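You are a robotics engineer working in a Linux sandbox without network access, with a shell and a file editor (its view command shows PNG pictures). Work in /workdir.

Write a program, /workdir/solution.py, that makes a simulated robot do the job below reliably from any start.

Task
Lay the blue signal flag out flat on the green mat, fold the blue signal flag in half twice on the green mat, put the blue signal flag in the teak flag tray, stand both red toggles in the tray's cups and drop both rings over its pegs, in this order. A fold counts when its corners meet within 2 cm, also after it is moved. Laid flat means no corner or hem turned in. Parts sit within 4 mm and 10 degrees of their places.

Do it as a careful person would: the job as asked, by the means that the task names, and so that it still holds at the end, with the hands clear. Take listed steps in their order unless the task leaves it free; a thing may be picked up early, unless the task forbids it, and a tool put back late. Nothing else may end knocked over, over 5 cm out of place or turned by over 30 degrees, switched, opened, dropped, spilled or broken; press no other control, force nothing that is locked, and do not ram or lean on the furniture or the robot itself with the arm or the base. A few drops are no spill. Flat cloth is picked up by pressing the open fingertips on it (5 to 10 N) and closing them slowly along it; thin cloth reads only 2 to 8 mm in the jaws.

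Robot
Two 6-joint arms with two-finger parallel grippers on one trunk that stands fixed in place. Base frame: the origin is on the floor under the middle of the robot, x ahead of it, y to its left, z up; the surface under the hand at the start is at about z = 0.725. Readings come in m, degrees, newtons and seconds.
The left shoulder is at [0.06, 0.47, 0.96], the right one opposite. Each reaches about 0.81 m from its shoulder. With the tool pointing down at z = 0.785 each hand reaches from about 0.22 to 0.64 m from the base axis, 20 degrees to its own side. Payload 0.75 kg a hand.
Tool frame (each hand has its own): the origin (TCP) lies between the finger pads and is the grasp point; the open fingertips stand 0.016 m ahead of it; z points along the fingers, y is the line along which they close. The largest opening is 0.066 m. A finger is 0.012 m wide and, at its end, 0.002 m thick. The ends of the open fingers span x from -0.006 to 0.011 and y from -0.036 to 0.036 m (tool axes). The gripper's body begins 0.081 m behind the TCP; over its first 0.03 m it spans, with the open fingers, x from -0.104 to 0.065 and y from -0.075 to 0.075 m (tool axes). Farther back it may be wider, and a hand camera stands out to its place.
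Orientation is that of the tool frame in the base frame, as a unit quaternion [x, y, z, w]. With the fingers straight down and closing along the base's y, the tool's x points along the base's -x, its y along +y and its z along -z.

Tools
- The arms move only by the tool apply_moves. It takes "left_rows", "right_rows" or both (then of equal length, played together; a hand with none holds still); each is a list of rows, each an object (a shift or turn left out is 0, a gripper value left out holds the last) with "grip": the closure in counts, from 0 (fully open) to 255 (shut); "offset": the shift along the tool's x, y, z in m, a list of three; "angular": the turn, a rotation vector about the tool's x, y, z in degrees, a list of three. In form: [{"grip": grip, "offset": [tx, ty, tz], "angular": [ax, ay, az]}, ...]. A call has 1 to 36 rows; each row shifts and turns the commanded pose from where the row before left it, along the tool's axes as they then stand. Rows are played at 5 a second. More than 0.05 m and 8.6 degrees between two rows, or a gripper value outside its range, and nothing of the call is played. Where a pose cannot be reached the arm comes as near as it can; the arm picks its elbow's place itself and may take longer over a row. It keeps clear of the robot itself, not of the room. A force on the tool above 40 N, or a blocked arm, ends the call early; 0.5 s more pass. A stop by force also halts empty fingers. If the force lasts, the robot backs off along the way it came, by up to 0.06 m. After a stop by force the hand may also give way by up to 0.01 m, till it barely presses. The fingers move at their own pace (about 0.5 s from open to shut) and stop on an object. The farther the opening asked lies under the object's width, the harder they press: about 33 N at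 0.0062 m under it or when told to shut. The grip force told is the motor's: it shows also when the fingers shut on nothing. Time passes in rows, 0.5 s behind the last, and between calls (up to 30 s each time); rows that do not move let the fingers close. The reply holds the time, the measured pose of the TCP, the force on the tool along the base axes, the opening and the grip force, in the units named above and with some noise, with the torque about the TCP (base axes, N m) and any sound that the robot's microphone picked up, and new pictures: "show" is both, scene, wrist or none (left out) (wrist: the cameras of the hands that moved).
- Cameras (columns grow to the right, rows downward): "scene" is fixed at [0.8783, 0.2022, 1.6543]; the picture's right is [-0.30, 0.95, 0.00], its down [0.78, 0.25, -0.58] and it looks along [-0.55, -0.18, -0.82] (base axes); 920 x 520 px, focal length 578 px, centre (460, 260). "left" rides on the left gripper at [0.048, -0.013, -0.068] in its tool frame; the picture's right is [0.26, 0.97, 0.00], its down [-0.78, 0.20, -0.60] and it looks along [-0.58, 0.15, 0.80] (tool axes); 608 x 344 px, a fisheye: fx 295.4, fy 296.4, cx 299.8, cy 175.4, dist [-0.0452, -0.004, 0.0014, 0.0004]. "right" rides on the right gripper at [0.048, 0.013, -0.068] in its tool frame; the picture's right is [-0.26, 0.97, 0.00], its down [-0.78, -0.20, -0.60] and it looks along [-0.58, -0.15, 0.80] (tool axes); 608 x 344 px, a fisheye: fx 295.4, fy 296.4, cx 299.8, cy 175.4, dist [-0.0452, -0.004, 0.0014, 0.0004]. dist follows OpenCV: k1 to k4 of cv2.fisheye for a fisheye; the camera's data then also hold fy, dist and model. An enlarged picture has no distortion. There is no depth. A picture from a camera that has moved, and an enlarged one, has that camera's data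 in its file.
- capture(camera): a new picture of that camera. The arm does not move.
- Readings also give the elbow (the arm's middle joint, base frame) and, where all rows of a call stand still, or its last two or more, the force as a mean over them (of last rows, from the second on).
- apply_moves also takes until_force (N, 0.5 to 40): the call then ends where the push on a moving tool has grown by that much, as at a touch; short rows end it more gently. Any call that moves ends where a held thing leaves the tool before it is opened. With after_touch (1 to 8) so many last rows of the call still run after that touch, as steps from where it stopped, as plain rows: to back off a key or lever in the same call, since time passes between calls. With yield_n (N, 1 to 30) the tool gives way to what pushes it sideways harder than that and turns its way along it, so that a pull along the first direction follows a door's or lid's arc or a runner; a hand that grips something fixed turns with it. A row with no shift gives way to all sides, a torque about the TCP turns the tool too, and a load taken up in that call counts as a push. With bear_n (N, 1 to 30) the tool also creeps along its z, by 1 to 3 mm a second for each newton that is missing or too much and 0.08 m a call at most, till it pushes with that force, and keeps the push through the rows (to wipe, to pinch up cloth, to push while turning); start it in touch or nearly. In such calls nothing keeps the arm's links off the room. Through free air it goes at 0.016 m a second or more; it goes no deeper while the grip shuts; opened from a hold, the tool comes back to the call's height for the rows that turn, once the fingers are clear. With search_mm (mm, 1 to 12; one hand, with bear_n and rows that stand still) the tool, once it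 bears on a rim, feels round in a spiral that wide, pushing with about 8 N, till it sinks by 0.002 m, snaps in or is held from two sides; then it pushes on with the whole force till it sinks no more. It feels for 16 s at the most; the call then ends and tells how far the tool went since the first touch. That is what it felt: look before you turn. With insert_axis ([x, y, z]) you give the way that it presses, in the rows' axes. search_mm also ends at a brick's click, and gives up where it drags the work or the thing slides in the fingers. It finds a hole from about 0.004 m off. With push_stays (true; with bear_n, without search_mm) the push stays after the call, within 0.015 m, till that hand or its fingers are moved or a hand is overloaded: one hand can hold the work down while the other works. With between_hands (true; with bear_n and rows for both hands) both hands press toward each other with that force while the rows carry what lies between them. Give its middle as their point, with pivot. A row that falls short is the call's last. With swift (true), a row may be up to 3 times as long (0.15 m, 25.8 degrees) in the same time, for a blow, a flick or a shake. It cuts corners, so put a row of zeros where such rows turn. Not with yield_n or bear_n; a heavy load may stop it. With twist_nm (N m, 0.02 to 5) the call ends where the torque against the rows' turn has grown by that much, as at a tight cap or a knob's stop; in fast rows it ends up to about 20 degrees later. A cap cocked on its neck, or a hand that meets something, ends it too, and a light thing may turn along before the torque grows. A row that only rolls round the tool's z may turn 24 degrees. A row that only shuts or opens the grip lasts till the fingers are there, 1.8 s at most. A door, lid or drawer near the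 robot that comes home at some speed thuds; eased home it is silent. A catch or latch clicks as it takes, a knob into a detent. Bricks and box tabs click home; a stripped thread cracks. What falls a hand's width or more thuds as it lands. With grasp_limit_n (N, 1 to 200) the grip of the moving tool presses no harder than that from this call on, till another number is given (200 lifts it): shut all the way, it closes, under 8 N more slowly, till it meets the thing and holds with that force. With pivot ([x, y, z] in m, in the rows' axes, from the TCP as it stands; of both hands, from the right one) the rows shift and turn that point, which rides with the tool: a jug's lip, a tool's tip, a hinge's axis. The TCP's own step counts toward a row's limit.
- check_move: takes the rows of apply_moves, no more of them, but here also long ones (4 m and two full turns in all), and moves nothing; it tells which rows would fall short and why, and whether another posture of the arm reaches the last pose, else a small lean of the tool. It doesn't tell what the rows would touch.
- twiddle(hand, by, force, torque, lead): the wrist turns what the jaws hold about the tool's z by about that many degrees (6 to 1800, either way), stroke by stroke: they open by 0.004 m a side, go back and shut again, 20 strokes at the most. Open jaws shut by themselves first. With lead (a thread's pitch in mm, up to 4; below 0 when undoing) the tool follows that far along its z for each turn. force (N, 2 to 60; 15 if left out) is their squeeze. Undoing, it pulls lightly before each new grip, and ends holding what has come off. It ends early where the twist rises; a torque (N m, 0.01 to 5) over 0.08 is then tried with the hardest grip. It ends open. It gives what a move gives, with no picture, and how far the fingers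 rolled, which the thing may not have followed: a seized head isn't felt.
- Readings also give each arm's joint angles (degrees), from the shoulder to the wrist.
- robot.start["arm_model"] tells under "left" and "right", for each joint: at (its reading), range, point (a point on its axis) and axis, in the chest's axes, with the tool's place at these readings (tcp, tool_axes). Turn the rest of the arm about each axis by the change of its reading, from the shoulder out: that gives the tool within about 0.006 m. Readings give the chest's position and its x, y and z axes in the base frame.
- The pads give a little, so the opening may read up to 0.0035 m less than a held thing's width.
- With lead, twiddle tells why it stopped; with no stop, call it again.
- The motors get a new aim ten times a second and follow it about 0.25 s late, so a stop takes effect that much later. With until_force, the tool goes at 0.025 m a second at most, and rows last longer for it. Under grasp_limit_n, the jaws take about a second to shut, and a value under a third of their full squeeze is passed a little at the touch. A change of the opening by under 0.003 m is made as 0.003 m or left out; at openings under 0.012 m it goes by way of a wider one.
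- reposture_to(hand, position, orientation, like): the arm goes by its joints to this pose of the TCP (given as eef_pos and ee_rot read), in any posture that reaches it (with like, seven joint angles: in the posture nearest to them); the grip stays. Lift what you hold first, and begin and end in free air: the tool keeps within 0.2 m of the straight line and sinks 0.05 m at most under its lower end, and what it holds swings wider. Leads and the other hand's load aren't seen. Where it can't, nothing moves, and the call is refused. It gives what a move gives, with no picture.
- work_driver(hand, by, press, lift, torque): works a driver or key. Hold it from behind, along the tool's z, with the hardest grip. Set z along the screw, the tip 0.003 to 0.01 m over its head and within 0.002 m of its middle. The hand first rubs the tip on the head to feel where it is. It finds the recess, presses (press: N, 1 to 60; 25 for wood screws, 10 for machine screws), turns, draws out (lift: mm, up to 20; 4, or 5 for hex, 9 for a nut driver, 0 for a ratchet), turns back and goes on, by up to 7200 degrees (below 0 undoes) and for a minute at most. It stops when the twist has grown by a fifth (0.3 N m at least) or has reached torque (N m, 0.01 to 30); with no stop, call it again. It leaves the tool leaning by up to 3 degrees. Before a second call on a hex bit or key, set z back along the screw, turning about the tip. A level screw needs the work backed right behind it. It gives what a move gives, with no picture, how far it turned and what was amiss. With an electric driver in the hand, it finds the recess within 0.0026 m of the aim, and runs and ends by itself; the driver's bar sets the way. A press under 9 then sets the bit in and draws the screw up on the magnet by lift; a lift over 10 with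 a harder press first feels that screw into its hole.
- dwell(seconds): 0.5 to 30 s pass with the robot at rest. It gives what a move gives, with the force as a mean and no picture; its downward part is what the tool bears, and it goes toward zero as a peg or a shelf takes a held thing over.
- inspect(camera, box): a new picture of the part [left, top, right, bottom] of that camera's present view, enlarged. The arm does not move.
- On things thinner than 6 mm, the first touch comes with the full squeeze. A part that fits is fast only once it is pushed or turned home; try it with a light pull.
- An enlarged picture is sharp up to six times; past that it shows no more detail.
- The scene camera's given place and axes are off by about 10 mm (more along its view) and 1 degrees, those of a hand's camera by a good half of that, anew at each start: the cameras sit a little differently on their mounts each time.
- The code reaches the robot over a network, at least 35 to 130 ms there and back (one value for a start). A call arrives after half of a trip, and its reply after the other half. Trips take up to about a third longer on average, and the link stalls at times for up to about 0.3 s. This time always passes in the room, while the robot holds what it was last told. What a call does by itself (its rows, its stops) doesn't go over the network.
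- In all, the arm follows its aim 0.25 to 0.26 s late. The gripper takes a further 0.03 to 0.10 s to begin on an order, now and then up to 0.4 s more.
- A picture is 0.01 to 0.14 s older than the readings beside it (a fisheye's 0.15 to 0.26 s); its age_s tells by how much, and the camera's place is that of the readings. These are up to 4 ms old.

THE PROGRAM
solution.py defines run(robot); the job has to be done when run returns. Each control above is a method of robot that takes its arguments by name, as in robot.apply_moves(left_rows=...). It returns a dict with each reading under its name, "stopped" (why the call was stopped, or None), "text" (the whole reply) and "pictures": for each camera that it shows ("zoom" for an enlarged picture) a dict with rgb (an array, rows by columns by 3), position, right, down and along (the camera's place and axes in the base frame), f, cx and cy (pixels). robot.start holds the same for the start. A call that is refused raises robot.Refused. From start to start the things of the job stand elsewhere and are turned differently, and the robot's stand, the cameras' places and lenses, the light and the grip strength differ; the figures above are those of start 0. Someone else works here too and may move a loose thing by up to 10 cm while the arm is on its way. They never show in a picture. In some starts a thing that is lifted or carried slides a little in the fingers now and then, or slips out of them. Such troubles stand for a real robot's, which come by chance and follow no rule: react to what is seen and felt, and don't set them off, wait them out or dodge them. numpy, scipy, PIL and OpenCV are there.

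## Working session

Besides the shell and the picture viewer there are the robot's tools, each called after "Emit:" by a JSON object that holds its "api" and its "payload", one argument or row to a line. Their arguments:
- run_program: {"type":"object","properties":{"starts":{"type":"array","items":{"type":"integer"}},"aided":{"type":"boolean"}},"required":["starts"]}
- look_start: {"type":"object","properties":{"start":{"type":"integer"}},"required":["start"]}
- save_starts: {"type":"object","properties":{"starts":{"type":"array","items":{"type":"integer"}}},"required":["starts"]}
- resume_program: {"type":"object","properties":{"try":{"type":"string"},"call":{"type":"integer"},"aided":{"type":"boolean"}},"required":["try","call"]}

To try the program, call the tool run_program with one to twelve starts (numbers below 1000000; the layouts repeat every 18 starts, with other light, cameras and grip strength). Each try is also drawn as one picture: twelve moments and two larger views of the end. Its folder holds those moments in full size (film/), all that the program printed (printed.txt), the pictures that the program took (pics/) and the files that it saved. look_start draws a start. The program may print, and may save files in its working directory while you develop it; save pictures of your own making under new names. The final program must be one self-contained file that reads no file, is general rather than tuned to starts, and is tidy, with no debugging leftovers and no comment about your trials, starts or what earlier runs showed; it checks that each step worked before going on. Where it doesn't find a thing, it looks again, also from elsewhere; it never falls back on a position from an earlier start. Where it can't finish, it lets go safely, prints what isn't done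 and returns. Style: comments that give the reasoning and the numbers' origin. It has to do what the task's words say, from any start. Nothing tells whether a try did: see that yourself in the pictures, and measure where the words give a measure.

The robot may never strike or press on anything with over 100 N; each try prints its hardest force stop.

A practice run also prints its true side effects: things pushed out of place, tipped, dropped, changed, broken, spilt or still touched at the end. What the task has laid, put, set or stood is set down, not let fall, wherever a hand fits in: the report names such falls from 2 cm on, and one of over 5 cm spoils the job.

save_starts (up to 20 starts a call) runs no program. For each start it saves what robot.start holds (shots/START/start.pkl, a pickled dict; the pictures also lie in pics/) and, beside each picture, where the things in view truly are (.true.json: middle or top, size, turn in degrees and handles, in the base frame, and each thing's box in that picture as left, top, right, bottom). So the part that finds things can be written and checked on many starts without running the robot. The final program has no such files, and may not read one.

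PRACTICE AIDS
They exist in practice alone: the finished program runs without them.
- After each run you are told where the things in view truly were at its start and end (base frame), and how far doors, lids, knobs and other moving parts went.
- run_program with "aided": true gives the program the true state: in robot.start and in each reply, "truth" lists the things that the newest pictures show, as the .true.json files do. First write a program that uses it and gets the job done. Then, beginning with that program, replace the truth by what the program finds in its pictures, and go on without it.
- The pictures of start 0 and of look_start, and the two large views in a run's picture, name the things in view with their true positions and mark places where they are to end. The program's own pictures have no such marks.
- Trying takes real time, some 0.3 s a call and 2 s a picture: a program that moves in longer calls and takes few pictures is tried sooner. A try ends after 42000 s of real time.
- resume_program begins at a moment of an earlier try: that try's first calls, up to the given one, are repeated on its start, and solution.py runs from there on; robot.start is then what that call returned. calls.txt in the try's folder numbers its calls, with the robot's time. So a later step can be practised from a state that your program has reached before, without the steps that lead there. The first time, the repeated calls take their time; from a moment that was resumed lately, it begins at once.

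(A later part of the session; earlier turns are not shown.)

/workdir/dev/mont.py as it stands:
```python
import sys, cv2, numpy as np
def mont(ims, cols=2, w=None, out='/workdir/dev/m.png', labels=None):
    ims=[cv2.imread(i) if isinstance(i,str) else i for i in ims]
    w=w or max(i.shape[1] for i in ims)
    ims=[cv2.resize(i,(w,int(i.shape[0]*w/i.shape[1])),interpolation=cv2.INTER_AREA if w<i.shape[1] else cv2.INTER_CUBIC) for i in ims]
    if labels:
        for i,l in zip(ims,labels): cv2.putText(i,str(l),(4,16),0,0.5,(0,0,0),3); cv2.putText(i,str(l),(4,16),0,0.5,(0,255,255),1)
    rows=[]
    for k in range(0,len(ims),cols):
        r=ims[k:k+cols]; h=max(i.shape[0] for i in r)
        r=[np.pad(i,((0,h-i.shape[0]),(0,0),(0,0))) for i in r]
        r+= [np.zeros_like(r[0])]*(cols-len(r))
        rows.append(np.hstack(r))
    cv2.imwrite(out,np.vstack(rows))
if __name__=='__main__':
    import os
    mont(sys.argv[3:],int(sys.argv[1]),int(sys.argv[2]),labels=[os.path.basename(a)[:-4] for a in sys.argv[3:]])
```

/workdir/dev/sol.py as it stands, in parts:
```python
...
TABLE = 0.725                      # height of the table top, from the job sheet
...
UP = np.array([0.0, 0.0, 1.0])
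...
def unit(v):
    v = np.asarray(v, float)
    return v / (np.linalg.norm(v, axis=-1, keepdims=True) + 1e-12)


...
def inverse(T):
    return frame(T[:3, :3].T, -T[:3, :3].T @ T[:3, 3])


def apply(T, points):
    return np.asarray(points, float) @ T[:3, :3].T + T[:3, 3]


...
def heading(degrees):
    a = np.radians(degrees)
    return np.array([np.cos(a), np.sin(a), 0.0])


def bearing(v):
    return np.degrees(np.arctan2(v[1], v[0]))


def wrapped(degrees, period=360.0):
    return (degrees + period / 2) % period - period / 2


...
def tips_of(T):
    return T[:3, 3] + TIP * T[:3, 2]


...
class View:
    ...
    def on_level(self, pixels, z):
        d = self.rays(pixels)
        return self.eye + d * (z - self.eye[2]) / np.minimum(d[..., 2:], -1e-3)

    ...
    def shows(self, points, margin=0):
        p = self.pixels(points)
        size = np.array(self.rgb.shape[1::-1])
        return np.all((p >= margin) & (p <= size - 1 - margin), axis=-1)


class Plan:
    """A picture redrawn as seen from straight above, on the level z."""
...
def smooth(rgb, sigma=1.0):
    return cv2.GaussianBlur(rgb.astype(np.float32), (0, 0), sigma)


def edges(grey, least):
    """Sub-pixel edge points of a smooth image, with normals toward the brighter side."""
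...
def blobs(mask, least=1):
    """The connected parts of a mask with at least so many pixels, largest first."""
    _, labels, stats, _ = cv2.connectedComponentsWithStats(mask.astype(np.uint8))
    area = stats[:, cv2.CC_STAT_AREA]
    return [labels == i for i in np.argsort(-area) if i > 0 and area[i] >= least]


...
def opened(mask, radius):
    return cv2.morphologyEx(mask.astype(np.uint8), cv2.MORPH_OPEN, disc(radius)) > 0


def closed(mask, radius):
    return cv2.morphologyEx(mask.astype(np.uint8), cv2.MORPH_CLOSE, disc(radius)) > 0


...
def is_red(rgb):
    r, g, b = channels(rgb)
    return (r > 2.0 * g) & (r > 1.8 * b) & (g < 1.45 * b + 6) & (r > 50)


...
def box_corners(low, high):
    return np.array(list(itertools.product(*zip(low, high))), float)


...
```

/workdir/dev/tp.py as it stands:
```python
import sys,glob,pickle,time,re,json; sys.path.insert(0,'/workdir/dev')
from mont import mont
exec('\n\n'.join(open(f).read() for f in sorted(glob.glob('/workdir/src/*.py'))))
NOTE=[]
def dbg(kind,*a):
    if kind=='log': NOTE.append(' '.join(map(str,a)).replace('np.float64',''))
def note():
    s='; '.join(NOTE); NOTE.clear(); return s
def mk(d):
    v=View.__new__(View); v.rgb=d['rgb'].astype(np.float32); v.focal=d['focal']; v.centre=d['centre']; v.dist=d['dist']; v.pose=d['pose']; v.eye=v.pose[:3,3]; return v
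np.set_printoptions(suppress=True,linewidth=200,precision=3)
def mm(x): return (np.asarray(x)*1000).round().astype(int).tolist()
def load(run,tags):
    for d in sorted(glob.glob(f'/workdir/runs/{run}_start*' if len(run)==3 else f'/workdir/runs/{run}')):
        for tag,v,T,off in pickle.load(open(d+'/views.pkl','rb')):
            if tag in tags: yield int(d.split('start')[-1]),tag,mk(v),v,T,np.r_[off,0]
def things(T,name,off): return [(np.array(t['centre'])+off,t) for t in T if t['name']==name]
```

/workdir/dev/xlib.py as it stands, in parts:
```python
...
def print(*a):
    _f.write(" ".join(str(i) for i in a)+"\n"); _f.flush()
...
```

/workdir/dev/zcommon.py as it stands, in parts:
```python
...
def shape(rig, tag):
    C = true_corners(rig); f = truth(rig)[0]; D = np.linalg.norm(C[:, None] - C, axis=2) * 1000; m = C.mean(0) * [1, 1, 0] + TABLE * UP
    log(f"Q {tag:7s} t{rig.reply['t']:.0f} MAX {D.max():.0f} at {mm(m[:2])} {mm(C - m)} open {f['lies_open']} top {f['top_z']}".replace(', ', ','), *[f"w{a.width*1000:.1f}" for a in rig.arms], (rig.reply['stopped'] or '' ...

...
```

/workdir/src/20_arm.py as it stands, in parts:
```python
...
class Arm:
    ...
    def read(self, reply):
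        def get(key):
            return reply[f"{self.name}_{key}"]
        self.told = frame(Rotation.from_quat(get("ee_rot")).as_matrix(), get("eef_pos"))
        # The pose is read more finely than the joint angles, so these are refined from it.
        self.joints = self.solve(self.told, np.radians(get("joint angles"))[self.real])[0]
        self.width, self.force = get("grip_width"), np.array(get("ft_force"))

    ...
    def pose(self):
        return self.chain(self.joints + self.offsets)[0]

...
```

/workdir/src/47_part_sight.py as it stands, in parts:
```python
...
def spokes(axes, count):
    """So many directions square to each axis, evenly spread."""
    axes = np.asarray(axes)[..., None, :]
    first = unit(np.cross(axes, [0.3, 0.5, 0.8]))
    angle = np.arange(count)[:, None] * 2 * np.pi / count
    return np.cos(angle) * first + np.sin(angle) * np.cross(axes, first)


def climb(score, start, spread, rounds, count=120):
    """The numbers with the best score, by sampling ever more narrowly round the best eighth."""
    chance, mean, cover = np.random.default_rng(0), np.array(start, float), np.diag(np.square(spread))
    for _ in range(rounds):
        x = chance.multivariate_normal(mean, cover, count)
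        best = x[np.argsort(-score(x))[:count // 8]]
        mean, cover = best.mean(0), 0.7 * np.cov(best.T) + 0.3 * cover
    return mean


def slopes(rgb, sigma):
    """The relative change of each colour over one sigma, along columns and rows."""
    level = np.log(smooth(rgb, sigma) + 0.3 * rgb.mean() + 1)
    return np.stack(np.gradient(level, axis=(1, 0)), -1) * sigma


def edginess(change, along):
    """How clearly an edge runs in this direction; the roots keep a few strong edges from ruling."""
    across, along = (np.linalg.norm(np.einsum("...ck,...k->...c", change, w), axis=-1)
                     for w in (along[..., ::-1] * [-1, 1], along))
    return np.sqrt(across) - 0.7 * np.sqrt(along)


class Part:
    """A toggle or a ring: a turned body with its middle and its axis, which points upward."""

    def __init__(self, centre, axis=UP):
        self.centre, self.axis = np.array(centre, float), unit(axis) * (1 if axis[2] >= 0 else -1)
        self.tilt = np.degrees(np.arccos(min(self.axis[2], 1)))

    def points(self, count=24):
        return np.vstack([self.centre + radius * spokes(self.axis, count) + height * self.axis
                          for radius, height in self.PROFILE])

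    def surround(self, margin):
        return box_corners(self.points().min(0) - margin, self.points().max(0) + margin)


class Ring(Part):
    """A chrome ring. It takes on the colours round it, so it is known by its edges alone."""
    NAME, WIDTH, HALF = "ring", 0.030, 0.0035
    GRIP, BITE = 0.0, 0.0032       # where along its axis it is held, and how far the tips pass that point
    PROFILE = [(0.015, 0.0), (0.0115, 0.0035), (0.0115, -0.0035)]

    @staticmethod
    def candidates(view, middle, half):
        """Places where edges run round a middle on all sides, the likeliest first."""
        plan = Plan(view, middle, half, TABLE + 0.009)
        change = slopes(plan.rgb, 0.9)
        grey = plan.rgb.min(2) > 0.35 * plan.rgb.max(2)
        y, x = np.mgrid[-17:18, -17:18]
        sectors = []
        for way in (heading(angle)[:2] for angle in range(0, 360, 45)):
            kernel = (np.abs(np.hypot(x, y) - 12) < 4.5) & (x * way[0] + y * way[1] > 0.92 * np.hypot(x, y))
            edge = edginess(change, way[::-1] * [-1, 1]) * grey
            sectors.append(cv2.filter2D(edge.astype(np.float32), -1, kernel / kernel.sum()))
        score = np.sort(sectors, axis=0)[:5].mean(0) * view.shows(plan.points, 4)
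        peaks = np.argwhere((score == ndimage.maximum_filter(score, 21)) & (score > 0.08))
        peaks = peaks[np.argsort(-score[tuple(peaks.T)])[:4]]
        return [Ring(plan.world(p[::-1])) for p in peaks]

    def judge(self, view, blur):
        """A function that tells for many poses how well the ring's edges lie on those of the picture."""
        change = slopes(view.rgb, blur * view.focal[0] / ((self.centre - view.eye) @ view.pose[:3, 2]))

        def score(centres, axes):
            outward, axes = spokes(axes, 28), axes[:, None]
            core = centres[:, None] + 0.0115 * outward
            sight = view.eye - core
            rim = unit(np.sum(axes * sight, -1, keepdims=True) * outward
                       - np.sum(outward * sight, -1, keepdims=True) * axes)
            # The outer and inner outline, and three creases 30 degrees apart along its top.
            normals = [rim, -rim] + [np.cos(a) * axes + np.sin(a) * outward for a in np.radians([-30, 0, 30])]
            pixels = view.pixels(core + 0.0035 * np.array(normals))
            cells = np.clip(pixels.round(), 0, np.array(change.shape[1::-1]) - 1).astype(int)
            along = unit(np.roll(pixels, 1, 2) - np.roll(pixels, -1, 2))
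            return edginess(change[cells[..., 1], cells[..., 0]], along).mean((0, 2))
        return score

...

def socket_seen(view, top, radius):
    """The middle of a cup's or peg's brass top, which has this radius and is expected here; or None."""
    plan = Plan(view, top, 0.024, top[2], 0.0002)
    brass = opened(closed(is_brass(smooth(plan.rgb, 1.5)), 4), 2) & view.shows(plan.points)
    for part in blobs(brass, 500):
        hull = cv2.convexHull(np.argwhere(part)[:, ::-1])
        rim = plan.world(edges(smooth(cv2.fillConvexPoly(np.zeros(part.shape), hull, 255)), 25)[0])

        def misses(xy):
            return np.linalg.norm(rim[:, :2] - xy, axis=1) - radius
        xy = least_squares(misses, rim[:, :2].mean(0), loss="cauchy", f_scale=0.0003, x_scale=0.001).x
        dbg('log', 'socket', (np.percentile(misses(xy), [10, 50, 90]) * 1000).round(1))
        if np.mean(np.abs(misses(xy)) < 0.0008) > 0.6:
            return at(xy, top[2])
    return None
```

View /workdir/dev/m.png

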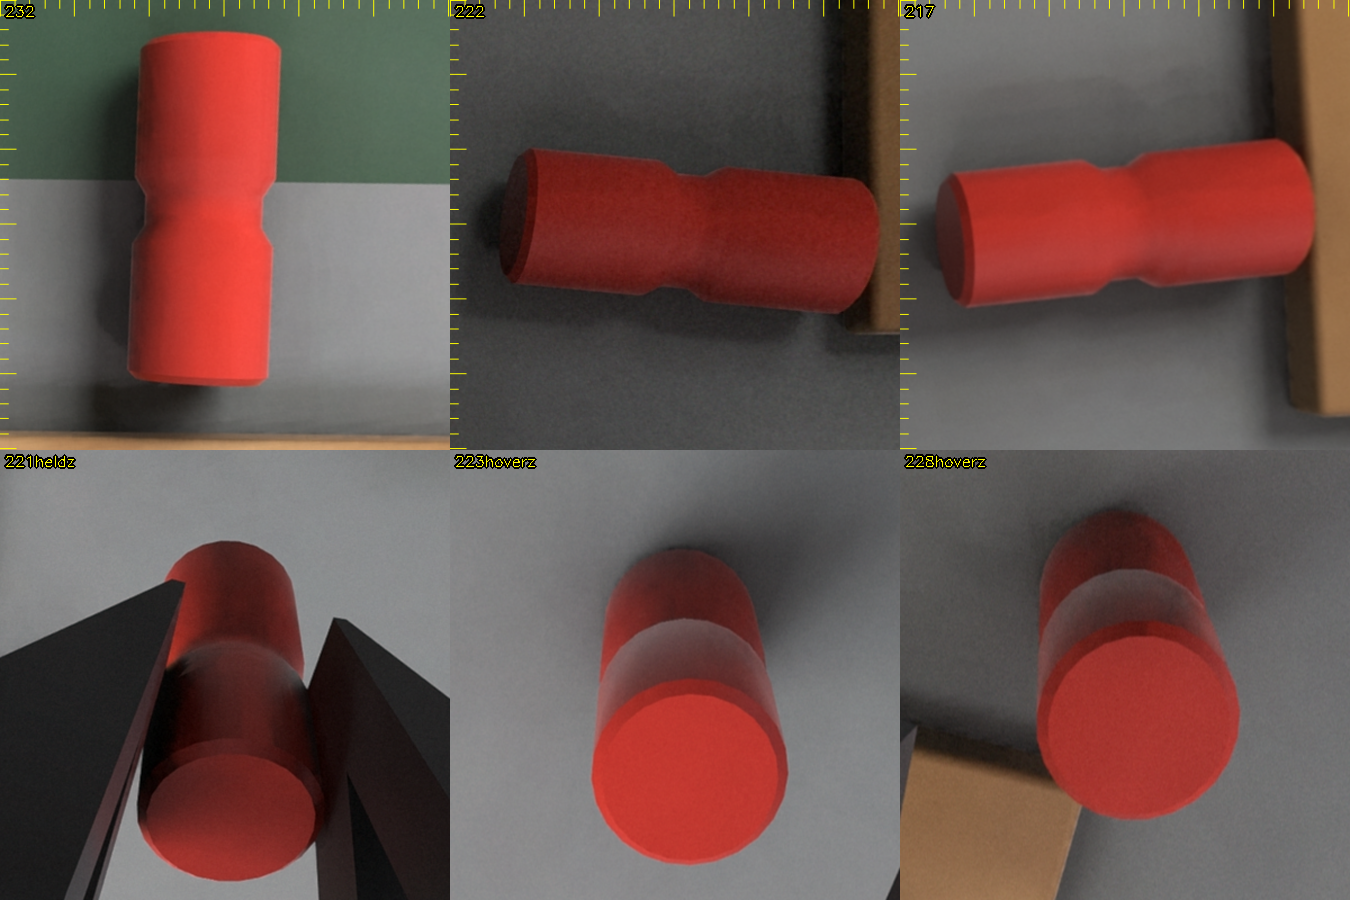

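```bash
cd /workdir; python3 - <<'E'
s=open('src/47_part_sight.py').read()
head=s[:s.index("class Part:")]; tail=s[s.index("def socket_seen"):]
cand=s[s.index("    @staticmethod\n    def candidates"):s.index("    def judge")]
body='''class Part:
    """A toggle or a ring: a turned body with its middle and its axis, which points upward.

    Both are glossy and mirror the colours round them, so they are measured by their edges.
    """

    def __init__(self, centre, axis=UP):
        self.centre, self.axis = np.array(centre, float), unit(axis) * (1 if axis[2] >= 0 else -1)
        self.tilt = np.degrees(np.arccos(min(self.axis[2], 1)))

    def moved(self, T):
        return type(self)(apply(T, self.centre), T[:3, :3] @ self.axis)

    def points(self):
        return np.vstack([self.centre + self.WIDTH / 2 * spokes(self.axis, 16) + height * self.axis
                          for height in np.linspace(-self.HALF, self.HALF, 7)])

    def surround(self, margin):
        return box_corners(self.points().min(0) - margin, self.points().max(0) + margin)

    def fitted(self, view, known=False):
        """The part as a close picture shows it near this place, or None; known: so is its axis."""
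        scale = view.focal[0] / ((self.centre - view.eye) @ view.pose[:3, 2])
        changes = [slopes(view.rgb, blur * scale) for blur in (0.0007, 0.00025)]
        ray, fits = unit(self.centre - view.eye), []
        for seed in [self] if known else self.seeds(view):
            def poses(x):
                return (seed.centre + x[:, :2] @ spokes(ray, 4)[:2] + x[:, 2:3] * ray,
                        unit(seed.axis + x[:, 3:] @ spokes(seed.axis, 4)[:2]))

            def score(x, change):
                centres, axes = poses(x)
                pixels = view.pixels(self.curves(centres[:, None], axes[:, None], view.eye))
                cells = np.clip(pixels.round(), 0, np.array(change.shape[1::-1]) - 1).astype(int)
                return edginess(change[cells[..., 1], cells[..., 0]], unit(np.gradient(pixels, axis=2))).mean((0, 2))
            x = climb(lambda x: score(x, changes[0]), np.zeros(5), [0.002, 0.002, 0.005, 0.15, 0.15], 7, 200)
            x = climb(lambda x: score(x, changes[1]), x, [0.0006, 0.0006, 0.003, 0.06, 0.06], 9, 120)[None]
            fits.append((score(x, changes[1])[0], type(self)(*(p[0] for p in poses(x)))))
        quality, part = max(fits, key=lambda fit: fit[0])
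        dbg('log', self.NAME, 'fit', sorted([float(f[0].round(2)) for f in fits])[::-1][:3])
        return part if quality > self.LEAST else None


class Ring(Part):
    NAME, WIDTH, HALF = "ring", 0.030, 0.0035
    GRIP, BITE = 0.0, 0.0032       # where along its axis it is held, and how far the tips pass that point
    LEAST = 0.19                   # its edges score 0.25 and more, other things 0.15 at most

'''+cand+'''    def seeds(self, view):
        """A tilted circle looks the same from two sides, so the search begins at several tilts."""
        return [self] + [Ring(self.centre, UP + 0.45 * heading(angle)) for angle in range(0, 360, 90)]

    @staticmethod
    def curves(centres, axes, eye):
        """Its outer and inner outline, and the three creases that run 30 degrees apart along its top."""
        outward = spokes(axes[:, 0], 28)
        core = centres + 0.0115 * outward
        rim = unit(np.cross(np.cross(axes, outward), eye - core))
        creases = [np.cos(a) * axes + np.sin(a) * outward for a in np.radians([-30, 0, 30])]
        return core + 0.0035 * np.array([rim, -rim] + creases)


class Toggle(Part):
    NAME, WIDTH, HALF = "toggle", 0.018, 0.0225
    GRIP, BITE = 0.0125, 0.004
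    LEAST = 0.17

    @staticmethod
    def candidates(view, middle, half):
        plan = Plan(view, middle, half, TABLE + 0.02)
        red = opened(closed(is_red(smooth(plan.rgb)), 4), 3) & view.shows(plan.points)
        return [Toggle(plan.points[part].mean(0)) for part in blobs(red, 120) if part.sum() < 4000]

    def seeds(self, view):
        """Standing on the table or the board, or lying any way round."""
        def at_height(z):
            return view.on_level(view.pixels(self.centre), TABLE + z)
        return ([Toggle(at_height(z)) for z in (0.0225, 0.0315)]
                + [Toggle(at_height(0.011), heading(angle)) for angle in range(0, 180, 30)])

    @staticmethod
    def curves(centres, axes, eye):
        """Its two sides, the rim of the nearer end, and the front of its groove and its farther end."""
        near = axes * np.sign(np.sum(axes * (eye - centres), -1, keepdims=True))
        side = 0.009 * unit(np.cross(near, eye - centres))
        angle = np.linspace(0.1, np.pi - 0.1, 16)[:, None]
        front = np.cos(angle) * side + np.sin(angle) * np.cross(side, near)
        heights = np.r_[np.linspace(-0.02, -0.005, 8), np.linspace(0.005, 0.02, 8)][:, None]
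        return centres + np.array([heights * near + side, heights * near - side, 0.0215 * near - front]
                                  + [h * near + front for h in (0.0215, 0.004, -0.0215)])


'''
open('src/47_part_sight.py','w').write(head.replace("rounds, count=120","rounds, count")+body+tail)
E
cat > /tmp/a.py <<'E'
exec(open('/workdir/dev/tp.py').read())
for s,tag,v,d,T,off in load('040',('look','lookz','hover','hoverz','held','heldz')):
    if tag[-1]!='z': whole=v; continue
    c=v.on_level(np.array(v.rgb.shape[1::-1])/2,TABLE+0.02 if tag!='heldz' else tips_of(d['tool'])[2]-0.005)
    p,t=min(things(T,'halyard ring',off)+things(T,'flag toggle',off),key=lambda a:np.linalg.norm(a[0]-c))
    K=Ring if t['name']=='halyard ring' else Toggle
    if K is Ring and tag!='lookz': continue
    t0=time.time(); g=K(p+[0.002,0.001,0.002]) if tag!='lookz' else (K.candidates(whole,p,0.04) or [K(p)])[0]; r=g.fitted(v,tag!='lookz')
    print(s,tag,K.NAME,*(('fit',((r.centre-p)*1000).round(1),f"tilt {r.tilt:.0f}/{t['tilt']}"+(f" dir {wrapped(bearing(r.axis)-t['yaw']-90,180):.0f}" if t['tilt']>80 else '')) if r else ['NONE']),note()[-18:],f'{time.time()-t0:.1f}s',*([(apply(inverse(d['tool']),r.centre)*1000).round(1)] if r and tag=='heldz' else []))
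    if K is Ring and s<219: Toggle(p).fitted(v); print('  false toggle',note())
    if K is Toggle and s<219 and tag=='lookz': Ring(p).fitted(v); print('  false ring',note())
E
python3 /tmp/a.py > /tmp/o.txt; grep -v " ring fit \[[ -]" /tmp/o.txt | cut -c1-140; grep " ring fit \[[ -]" /tmp/o.txt | awk '{printf "%s %s | ", $1, $0~/tilt/ ? substr($0,index($0,"tilt"),22) : $0}'
```

```text
216 lookz toggle fit [-1.6  0.5  0.6] tilt 0/0 [0.34, 0.34, 0.12] 0.6s
  false ring ring fit [0.13, 0.13, 0.13]
216 lookz toggle fit [-0.6  0.1  0.1] tilt 0/0 [0.29, 0.29, 0.12] 0.7s
  false ring ring fit [0.12, 0.12, 0.11]
  false toggle toggle fit [0.35, 0.34, 0.24]
  false toggle toggle fit [0.24, 0.23, 0.15]
216 hoverz toggle fit [-1.8  0.6  0. ] tilt 0/0 toggle fit [0.35] 0.1s
216 heldz toggle fit [-1.7  0.7 -0.9] tilt 1/1 toggle fit [0.38] 0.1s [-3.3  0.2 18.4]
217 lookz toggle fit [-2.2  0.   3.5] tilt 88/90 dir 0 [0.28, 0.28, 0.28] 0.7s
  false ring ring fit [0.09, 0.09, 0.09]
217 lookz toggle fit [-1.3  0.3  2.3] tilt 88/90 dir 0 [0.28, 0.28, 0.27] 0.8s
  false ring ring fit [0.09, 0.09, 0.08]
  false toggle toggle fit [0.24, 0.23, 0.15]
  false toggle toggle fit [0.21, 0.2, 0.19]
218 lookz toggle fit [-5.4 -2.2  0.3] tilt 0/0 [0.34, 0.34, 0.11] 0.7s
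  false ring ring fit [0.14, 0.14, 0.13]
218 lookz toggle fit [-0.1 -0.4  1.3] tilt 10/0 [0.26, 0.26, 0.11] 0.7s
  false ring ring fit [0.13, 0.13, 0.12]
  false toggle toggle fit [0.24, 0.23, 0.15]
  false toggle toggle fit [0.21, 0.21, 0.14]
218 hoverz toggle fit [ 0.8  2.6 -0.3] tilt 20/0 toggle fit [0.26] 0.1s
218 heldz toggle fit [-5.8 -1.6  0.6] tilt 0/1 toggle fit [0.39] 0.1s [ 8.7 -0.6 22.4]
218 heldz toggle NONE toggle fit [0.07] 0.1s
219 lookz toggle fit [-2.9 -0.5  3.3] tilt 87/90 dir -0 [0.27, 0.27, 0.25] 0.7s
219 lookz toggle fit [1.4 0.3 1. ] tilt 9/0 [0.26, 0.26, 0.17] 0.7s
219 hoverz toggle fit [0.  0.9 2.3] tilt 10/0 toggle fit [0.24] 0.1s
219 heldz toggle fit [-1.7  0.6 -0.1] tilt 1/1 toggle fit [0.38] 0.1s [ 6.5  0.2 23.2]
220 lookz toggle fit [-0.2  0.2  2.2] tilt 0/0 [0.29, 0.29, 0.13] 0.6s
220 lookz toggle fit [ 0.4 -0.1  0. ] tilt 0/0  [0.31, 0.3, 0.15] 0.6s
220 hoverz toggle fit [-0.2  0.7  0.9] tilt 0/0 toggle fit [0.3] 0.1s
220 heldz toggle fit [-0.5  0.9  0.3] tilt 0/1 toggle fit [0.35] 0.1s [ 2.1  1.1 24.2]
221 lookz toggle fit [ 1.4  0.5 -0.1] tilt 0/0 [0.34, 0.33, 0.13] 0.6s
221 lookz toggle fit [ 0.9  0.2 -0.6] tilt 0/0 [0.29, 0.29, 0.12] 0.6s
221 lookz ring fit [1.2 0.2 0.1] tilt 0/0 [0.31, 0.31, 0.31] 0.6s
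221 hoverz toggle fit [1.2 0.7 0.2] tilt 0/0 toggle fit [0.35] 0.1s
221 heldz toggle fit [ 4.4  1.6 -3.3] tilt 4/0 toggle fit [0.36] 0.1s [-8.4  0.2 21.3]
222 lookz toggle fit [-0.3  1.3  3. ] tilt 88/90 dir -1 [0.28, 0.28, 0.27] 0.7s
222 lookz toggle fit [0.4 0.9 2.2] tilt 88/90 dir -0 [0.28, 0.28, 0.22] 0.7s
222 lookz ring fit [1.6 0.5 0.8] tilt 0/0 [0.33, 0.33, 0.32] 0.7s
223 lookz toggle fit [4.7 3.  1.2] tilt 11/0 [0.29, 0.28, 0.12] 0.7s
223 lookz toggle fit [0.8 1.3 0.6] tilt 0/0 [0.29, 0.25, 0.11] 0.7s
223 lookz ring fit [1.3 0.7 0.4] tilt 1/0 [0.33, 0.33, 0.33] 0.7s
223 lookz ring fit [1.8 1.  0.3] tilt 1/0 [0.32, 0.32, 0.32] 0.7s
223 hoverz toggle fit [1.5 1.4 0.3] tilt 0/0 toggle fit [0.34] 0.1s
223 heldz toggle fit [1.2 0.8 1.1] tilt 1/1 toggle fit [0.38] 0.1s [ 4.1  0.1 26.8]
224 lookz toggle fit [-1.5 -0.2  0.8] tilt 0/0 [0.32, 0.32, 0.12] 0.8s
224 lookz toggle fit [-0.7 -0.2  0.4] tilt 0/0 [0.32, 0.32, 0.13] 0.7s
224 hoverz toggle fit [0.5 0.9 3.5] tilt 11/0 toggle fit [0.26] 0.1s
224 heldz toggle fit [-2.1  0.3  0.3] tilt 0/0 toggle fit [0.37] 0.1s [ 1.7  0.5 21.8]
228 lookz toggle fit [-2.2 -0.4  1.9] tilt 0/0  [0.3, 0.26, 0.13] 0.7s
228 lookz toggle fit [-1.8 -0.9  0.7] tilt 0/0 t [0.3, 0.3, 0.15] 0.7s
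228 hoverz toggle fit [-1.   0.2  3.8] tilt 10/0 toggle fit [0.25] 0.1s
228 heldz toggle fit [-2.4 -0.8  1. ] tilt 1/1 toggle fit [0.35] 0.1s [ 5.9  0.7 23. ]
230 lookz toggle fit [-2.3  0.2  0. ] tilt 0/0 [0.33, 0.32, 0.14] 0.7s
230 lookz toggle fit [-2.  -1.8 -0.2] tilt 87/90 dir 1 [0.26, 0.26, 0.21] 0.7s
230 hoverz toggle fit [-2.4  0.3 -0.1] tilt 0/0 toggle fit [0.33] 0.1s
230 heldz toggle fit [-2.5 -0.6 -0.2] tilt 0/1 toggle fit [0.34] 0.1s [ 4.1 -0.1 22.9]
232 lookz toggle fit [-3.7 -0.5  1.4] tilt 0/0 [0.33, 0.33, 0.13] 0.7s
232 lookz toggle fit [-4.7 -1.2  6.8] tilt 83/90 dir 2  [0.25, 0.25, 0.2] 0.7s
232 hoverz toggle fit [-1.5  0.3  2.8] tilt 12/0 toggle fit [0.27] 0.1s
232 heldz toggle fit [-5.1 -0.   1. ] tilt 1/1 toggle fit [0.38] 0.1s [ 5.2  0.6 21.8]
216 tilt 31/32 it [0.4, 0. | 216 tilt 2/0 [0.29, 0.29,  | 217 tilt 1/0 [0.31, 0.31,  | 217 tilt 2/0 [0.26, 0.26,  | 218 tilt 0/0 [0.36, 0.36,  | 218 tilt 0/0 [0.32, 0.32,  | 219 tilt 0/0 [0.31, 0.31,  | 219 tilt 2/0 [0.28, 0.28,  | 220 tilt 1/0 it [0.3, 0.3, | 220 tilt 1/0 [0.25, 0.25,  | 221 tilt 27/26 [0.33, 0.33 | 222 tilt 0/0 [0.27, 0.27,  | 224 tilt 0/0 [0.29, 0.28,  | 224 tilt 31/31 [0.29, 0.29 | 228 tilt 1/0 [0.36, 0.36,  | 228 tilt 0/0 [0.33, 0.33,  | 230 tilt 2/0 it [0.3, 0.3, | 230 tilt 18/18 [0.33, 0.33 | 232 tilt 23/23 [0.35, 0.35 | 232 tilt 2/0 it [0.3, 0.3, | 
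```

```bash
cd /workdir; ls; ls src dev; wc -l src/*.py; cat src/00_head.py src/10_geom.py
```

```text
dev
pics
runs
shots
solution.py
src
src_old
src_old2
src_old3
start0
dev:
__pycache__
an12.py
beam.py
build.py
cal
cal1.pkl
cal1.py
cal2.py
cal3.py
cal4.py
cal5.py
carve.py
chain.py
col.py
devtools.py
dry6.py
fake.py
gaps.sh
hull.npy
last.sh
layouts.png
layouts.py
lint.py
m.png
m1.png
meas.py
mont.py
p1.py
p2.py
plan2.py
r12.npy
replay.py
sheet.py
sheet0.png
sheet1.png
sheet2.png
show.sh
sol.py
stiff.py
stiff2.py
t_cal.py
t_corner.py
t_hair.py
t_side.py
t_tray.py
tp.py
vis.py
x1.py
x10.py
x11.py
x12.py
x13.py
x14.py
x15.py
x16.py
x17.py
x18.py
x2.py
x3.py
x4.py
x5.py
x6.py
x7.py
x8.py
x9.py
xc2.py
xc3.py
xcommon.py
xlib.py
y1.py
y10.py
y2.py
y3.py
y4.py
y4_old.py
y5.py
y6.py
y7.py
y8.py
y9.py
ycommon.py
z1.py
z2.py
zcommon.py

src:
00_head.py
10_geom.py
20_arm.py
25_clear.py
30_calib.py
40_touch.py
45_flag_sight.py
46_tray_sight.py
47_part_sight.py
50_tray.py
60_flag.py
   18 src/00_head.py
  229 src/10_geom.py
  276 src/20_arm.py
   37 src/25_clear.py
  187 src/30_calib.py
   94 src/40_touch.py
  115 src/45_flag_sight.py
   92 src/46_tray_sight.py
  157 src/47_part_sight.py
   86 src/50_tray.py
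  147 src/60_flag.py
 1438 total
"""Spread and fold the signal flag, stow it in the tray, then stow toggles and rings."""
import itertools

import cv2
import numpy as np
from scipy import ndimage
from scipy.optimize import least_squares
from scipy.spatial.transform import Rotation

TABLE = 0.725                      # height of the table top, from the job sheet
MAT = np.array([0.38, 0.46])       # the green mat, measured: depth and width
TIP = 0.016                        # the fingertips stand this far ahead of the TCP
JAW = 0.066                        # largest opening
UP = np.array([0.0, 0.0, 1.0])


class Trouble(Exception):
    """A step did not work and the program has no further way to try it."""
# ---------------------------------------------------------------- geometry

def unit(v):
    v = np.asarray(v, float)
    return v / (np.linalg.norm(v, axis=-1, keepdims=True) + 1e-12)


def turn(rotvec):
    return cv2.Rodrigues(np.asarray(rotvec, float))[0]


def rotvec(R):
    return Rotation.from_matrix(R).as_rotvec()


def frame(R, p):
    T = np.eye(4)
    T[:3, :3], T[:3, 3] = R, p
    return T


def inverse(T):
    return frame(T[:3, :3].T, -T[:3, :3].T @ T[:3, 3])


def apply(T, points):
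    return np.asarray(points, float) @ T[:3, :3].T + T[:3, 3]


def nudge(six):
    """A small rigid motion: rotation vector, then shift."""
    return frame(turn(six[:3]), six[3:])


def shifted(T, shift):
    return frame(T[:3, :3], T[:3, 3] + shift)


def lifted(poses, height):
    return {arm: shifted(T, UP * height) for arm, T in poses.items()}


def between(A, B, s):
    """The pose a share s of the way from A to B."""
    R = A[:3, :3] @ turn(s * rotvec(A[:3, :3].T @ B[:3, :3]))
    return frame(R, (1 - s) * A[:3, 3] + s * B[:3, 3])


def heading(degrees):
    a = np.radians(degrees)
    return np.array([np.cos(a), np.sin(a), 0.0])


def bearing(v):
    return np.degrees(np.arctan2(v[1], v[0]))


def wrapped(degrees, period=360.0):
    return (degrees + period / 2) % period - period / 2


def at(xy, z):
    return np.array([xy[0], xy[1], z], float)


def attitude(yaw, lean=0.0, roll=0.0):
    """Tool axes for fingers that point down and lean toward the bearing yaw.

    The jaws close square to that bearing, and the hand camera looks along it.
    """
    fingers_down = np.diag([-1.0, 1.0, -1.0])
    return Rotation.from_euler("ZYX", [yaw, -lean, roll], degrees=True).as_matrix() @ fingers_down


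def tips_at(point, R):
    """The tool pose that puts the middle of the fingertips on a point."""
    return frame(R, np.asarray(point, float) - TIP * R[:, 2])


def tips_of(T):
    return T[:3, 3] + TIP * T[:3, 2]


# ---------------------------------------------------------------- pictures

class View:
    """A picture with its lens and the camera's calibrated pose."""

    def __init__(self, picture, owner, joints=None):
        self.rgb = (np.asarray(picture["rgb"]) * owner.balance).astype(np.float32)
        self.focal = np.array([picture["f"], picture.get("fy", picture["f"])])
        self.centre = np.array([picture["cx"], picture["cy"]]) - 0.5
        self.dist = picture["dist"] if picture.get("model") == "fisheye" else None
        u, _, v = np.linalg.svd(np.array([picture[k] for k in ("right", "down", "along")]).T)
        self.told = frame(u @ v, picture["position"])
        self.owner, self.joints = owner, joints
        self.place()

    def place(self):
        self.pose = self.owner.camera_pose(self.told, self.joints)
        self.eye = self.pose[:3, 3]

    def _bend(self, angle):
        return 1 + sum(k * angle ** (2 * i + 2) for i, k in enumerate(self.dist))

    def own_rays(self, pixels):
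        xy = (np.asarray(pixels, float) - self.centre) / self.focal
        if self.dist is None:
            return unit(np.concatenate([xy, np.ones_like(xy[..., :1])], -1))
        angle = bent = np.linalg.norm(xy, axis=-1, keepdims=True)
        for _ in range(8):
            angle = bent / self._bend(angle)
        return np.concatenate([unit(xy) * np.sin(angle), np.cos(angle)], -1)

    def rays(self, pixels):
        return self.own_rays(pixels) @ self.pose[:3, :3].T

    def on_level(self, pixels, z):
        d = self.rays(pixels)
        return self.eye + d * (z - self.eye[2]) / np.minimum(d[..., 2:], -1e-3)

    def pixels(self, points):
        c = apply(inverse(self.pose), points)
        if self.dist is None:
            return c[..., :2] / np.maximum(c[..., 2:], 1e-3) * self.focal + self.centre
        angle = np.arctan2(np.linalg.norm(c[..., :2], axis=-1, keepdims=True), c[..., 2:])
        return unit(c[..., :2]) * angle * self._bend(angle) * self.focal + self.centre

    def shows(self, points, margin=0):
        p = self.pixels(points)
        size = np.array(self.rgb.shape[1::-1])
        return np.all((p >= margin) & (p <= size - 1 - margin), axis=-1)


class Plan:
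    """A picture redrawn as seen from straight above, on the level z."""

    def __init__(self, view, middle, half, z, step=0.001):
        self.step, self.z = step, z
        self.origin = np.asarray(middle[:2], float) - half
        n = np.round(2 * np.broadcast_to(half, 2) / step).astype(int) + 1
        grid = np.stack(np.meshgrid(np.arange(n[0]), np.arange(n[1])), -1)
        self.points = self.world(grid)
        p = view.pixels(self.points).astype(np.float32)
        self.rgb = cv2.remap(view.rgb, p[..., 0], p[..., 1], cv2.INTER_LINEAR)

    def world(self, cells):
        xy = np.asarray(cells, float) * self.step + self.origin
        return np.concatenate([xy, np.full_like(xy[..., :1], self.z)], -1)

    def cells(self, points):
        return (np.asarray(points, float)[..., :2] - self.origin) / self.step


def sample(image, pixels):
    """Bilinear values of an image at pixel positions."""
    where = [pixels[..., 1], pixels[..., 0]]
    if image.ndim == 2:
        return ndimage.map_coordinates(image, where, order=1, mode="nearest")
    return np.stack([sample(image[..., k], pixels) for k in range(image.shape[2])], -1)


def smooth(rgb, sigma=1.0):
    return cv2.GaussianBlur(rgb.astype(np.float32), (0, 0), sigma)


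def edges(grey, least):
    """Sub-pixel edge points of a smooth image, with normals toward the brighter side."""
    gx, gy = cv2.Sobel(grey, cv2.CV_32F, 1, 0) / 8, cv2.Sobel(grey, cv2.CV_32F, 0, 1) / 8
    slope = np.hypot(gx, gy)
    v, u = np.nonzero(slope > least)
    p, n, here = np.c_[u, v].astype(float), unit(np.c_[gx[v, u], gy[v, u]]), slope[v, u]
    a, b = sample(slope, p - n), sample(slope, p + n)
    crest = (here >= a) & (here > b)
    p += n * (0.5 * (a - b) / np.minimum(a + b - 2 * here, -1e-6))[:, None]
    return p[crest], n[crest]


def blobs(mask, least=1):
    """The connected parts of a mask with at least so many pixels, largest first."""
    _, labels, stats, _ = cv2.connectedComponentsWithStats(mask.astype(np.uint8))
    area = stats[:, cv2.CC_STAT_AREA]
    return [labels == i for i in np.argsort(-area) if i > 0 and area[i] >= least]


def disc(radius):
    return cv2.getStructuringElement(cv2.MORPH_ELLIPSE, (2 * radius + 1, 2 * radius + 1))


def opened(mask, radius):
    return cv2.morphologyEx(mask.astype(np.uint8), cv2.MORPH_OPEN, disc(radius)) > 0


def closed(mask, radius):
    return cv2.morphologyEx(mask.astype(np.uint8), cv2.MORPH_CLOSE, disc(radius)) > 0


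def grown(mask, radius):
    return cv2.dilate(mask.astype(np.uint8), disc(radius)) > 0


def channels(rgb):
    return np.moveaxis(np.asarray(rgb, np.float32) + 1, -1, 0)


# Colours are told by ratios of the channels, which hold under any brightness.
def is_green(rgb):
    r, g, b = channels(rgb)
    return (g > 1.15 * r) & (g > 1.08 * b) & (g > 30)


def is_blue(rgb):
    r, g, b = channels(rgb)
    return (b > 1.9 * r) & (b > 1.5 * g) & (b > 40)


def is_red(rgb):
    r, g, b = channels(rgb)
    return (r > 2.0 * g) & (r > 1.8 * b) & (g < 1.45 * b + 6) & (r > 50)


def is_wood(rgb):
    r, g, b = channels(rgb)
    return (r > 1.12 * g) & (g > 1.17 * b) & (r > 1.45 * b) & (r > 35)


def is_brass(rgb):
    r, g, b = channels(rgb)
    return (g > 0.66 * r) & (g < 1.05 * r) & (b < 0.5 * g) & (g > 35)
```

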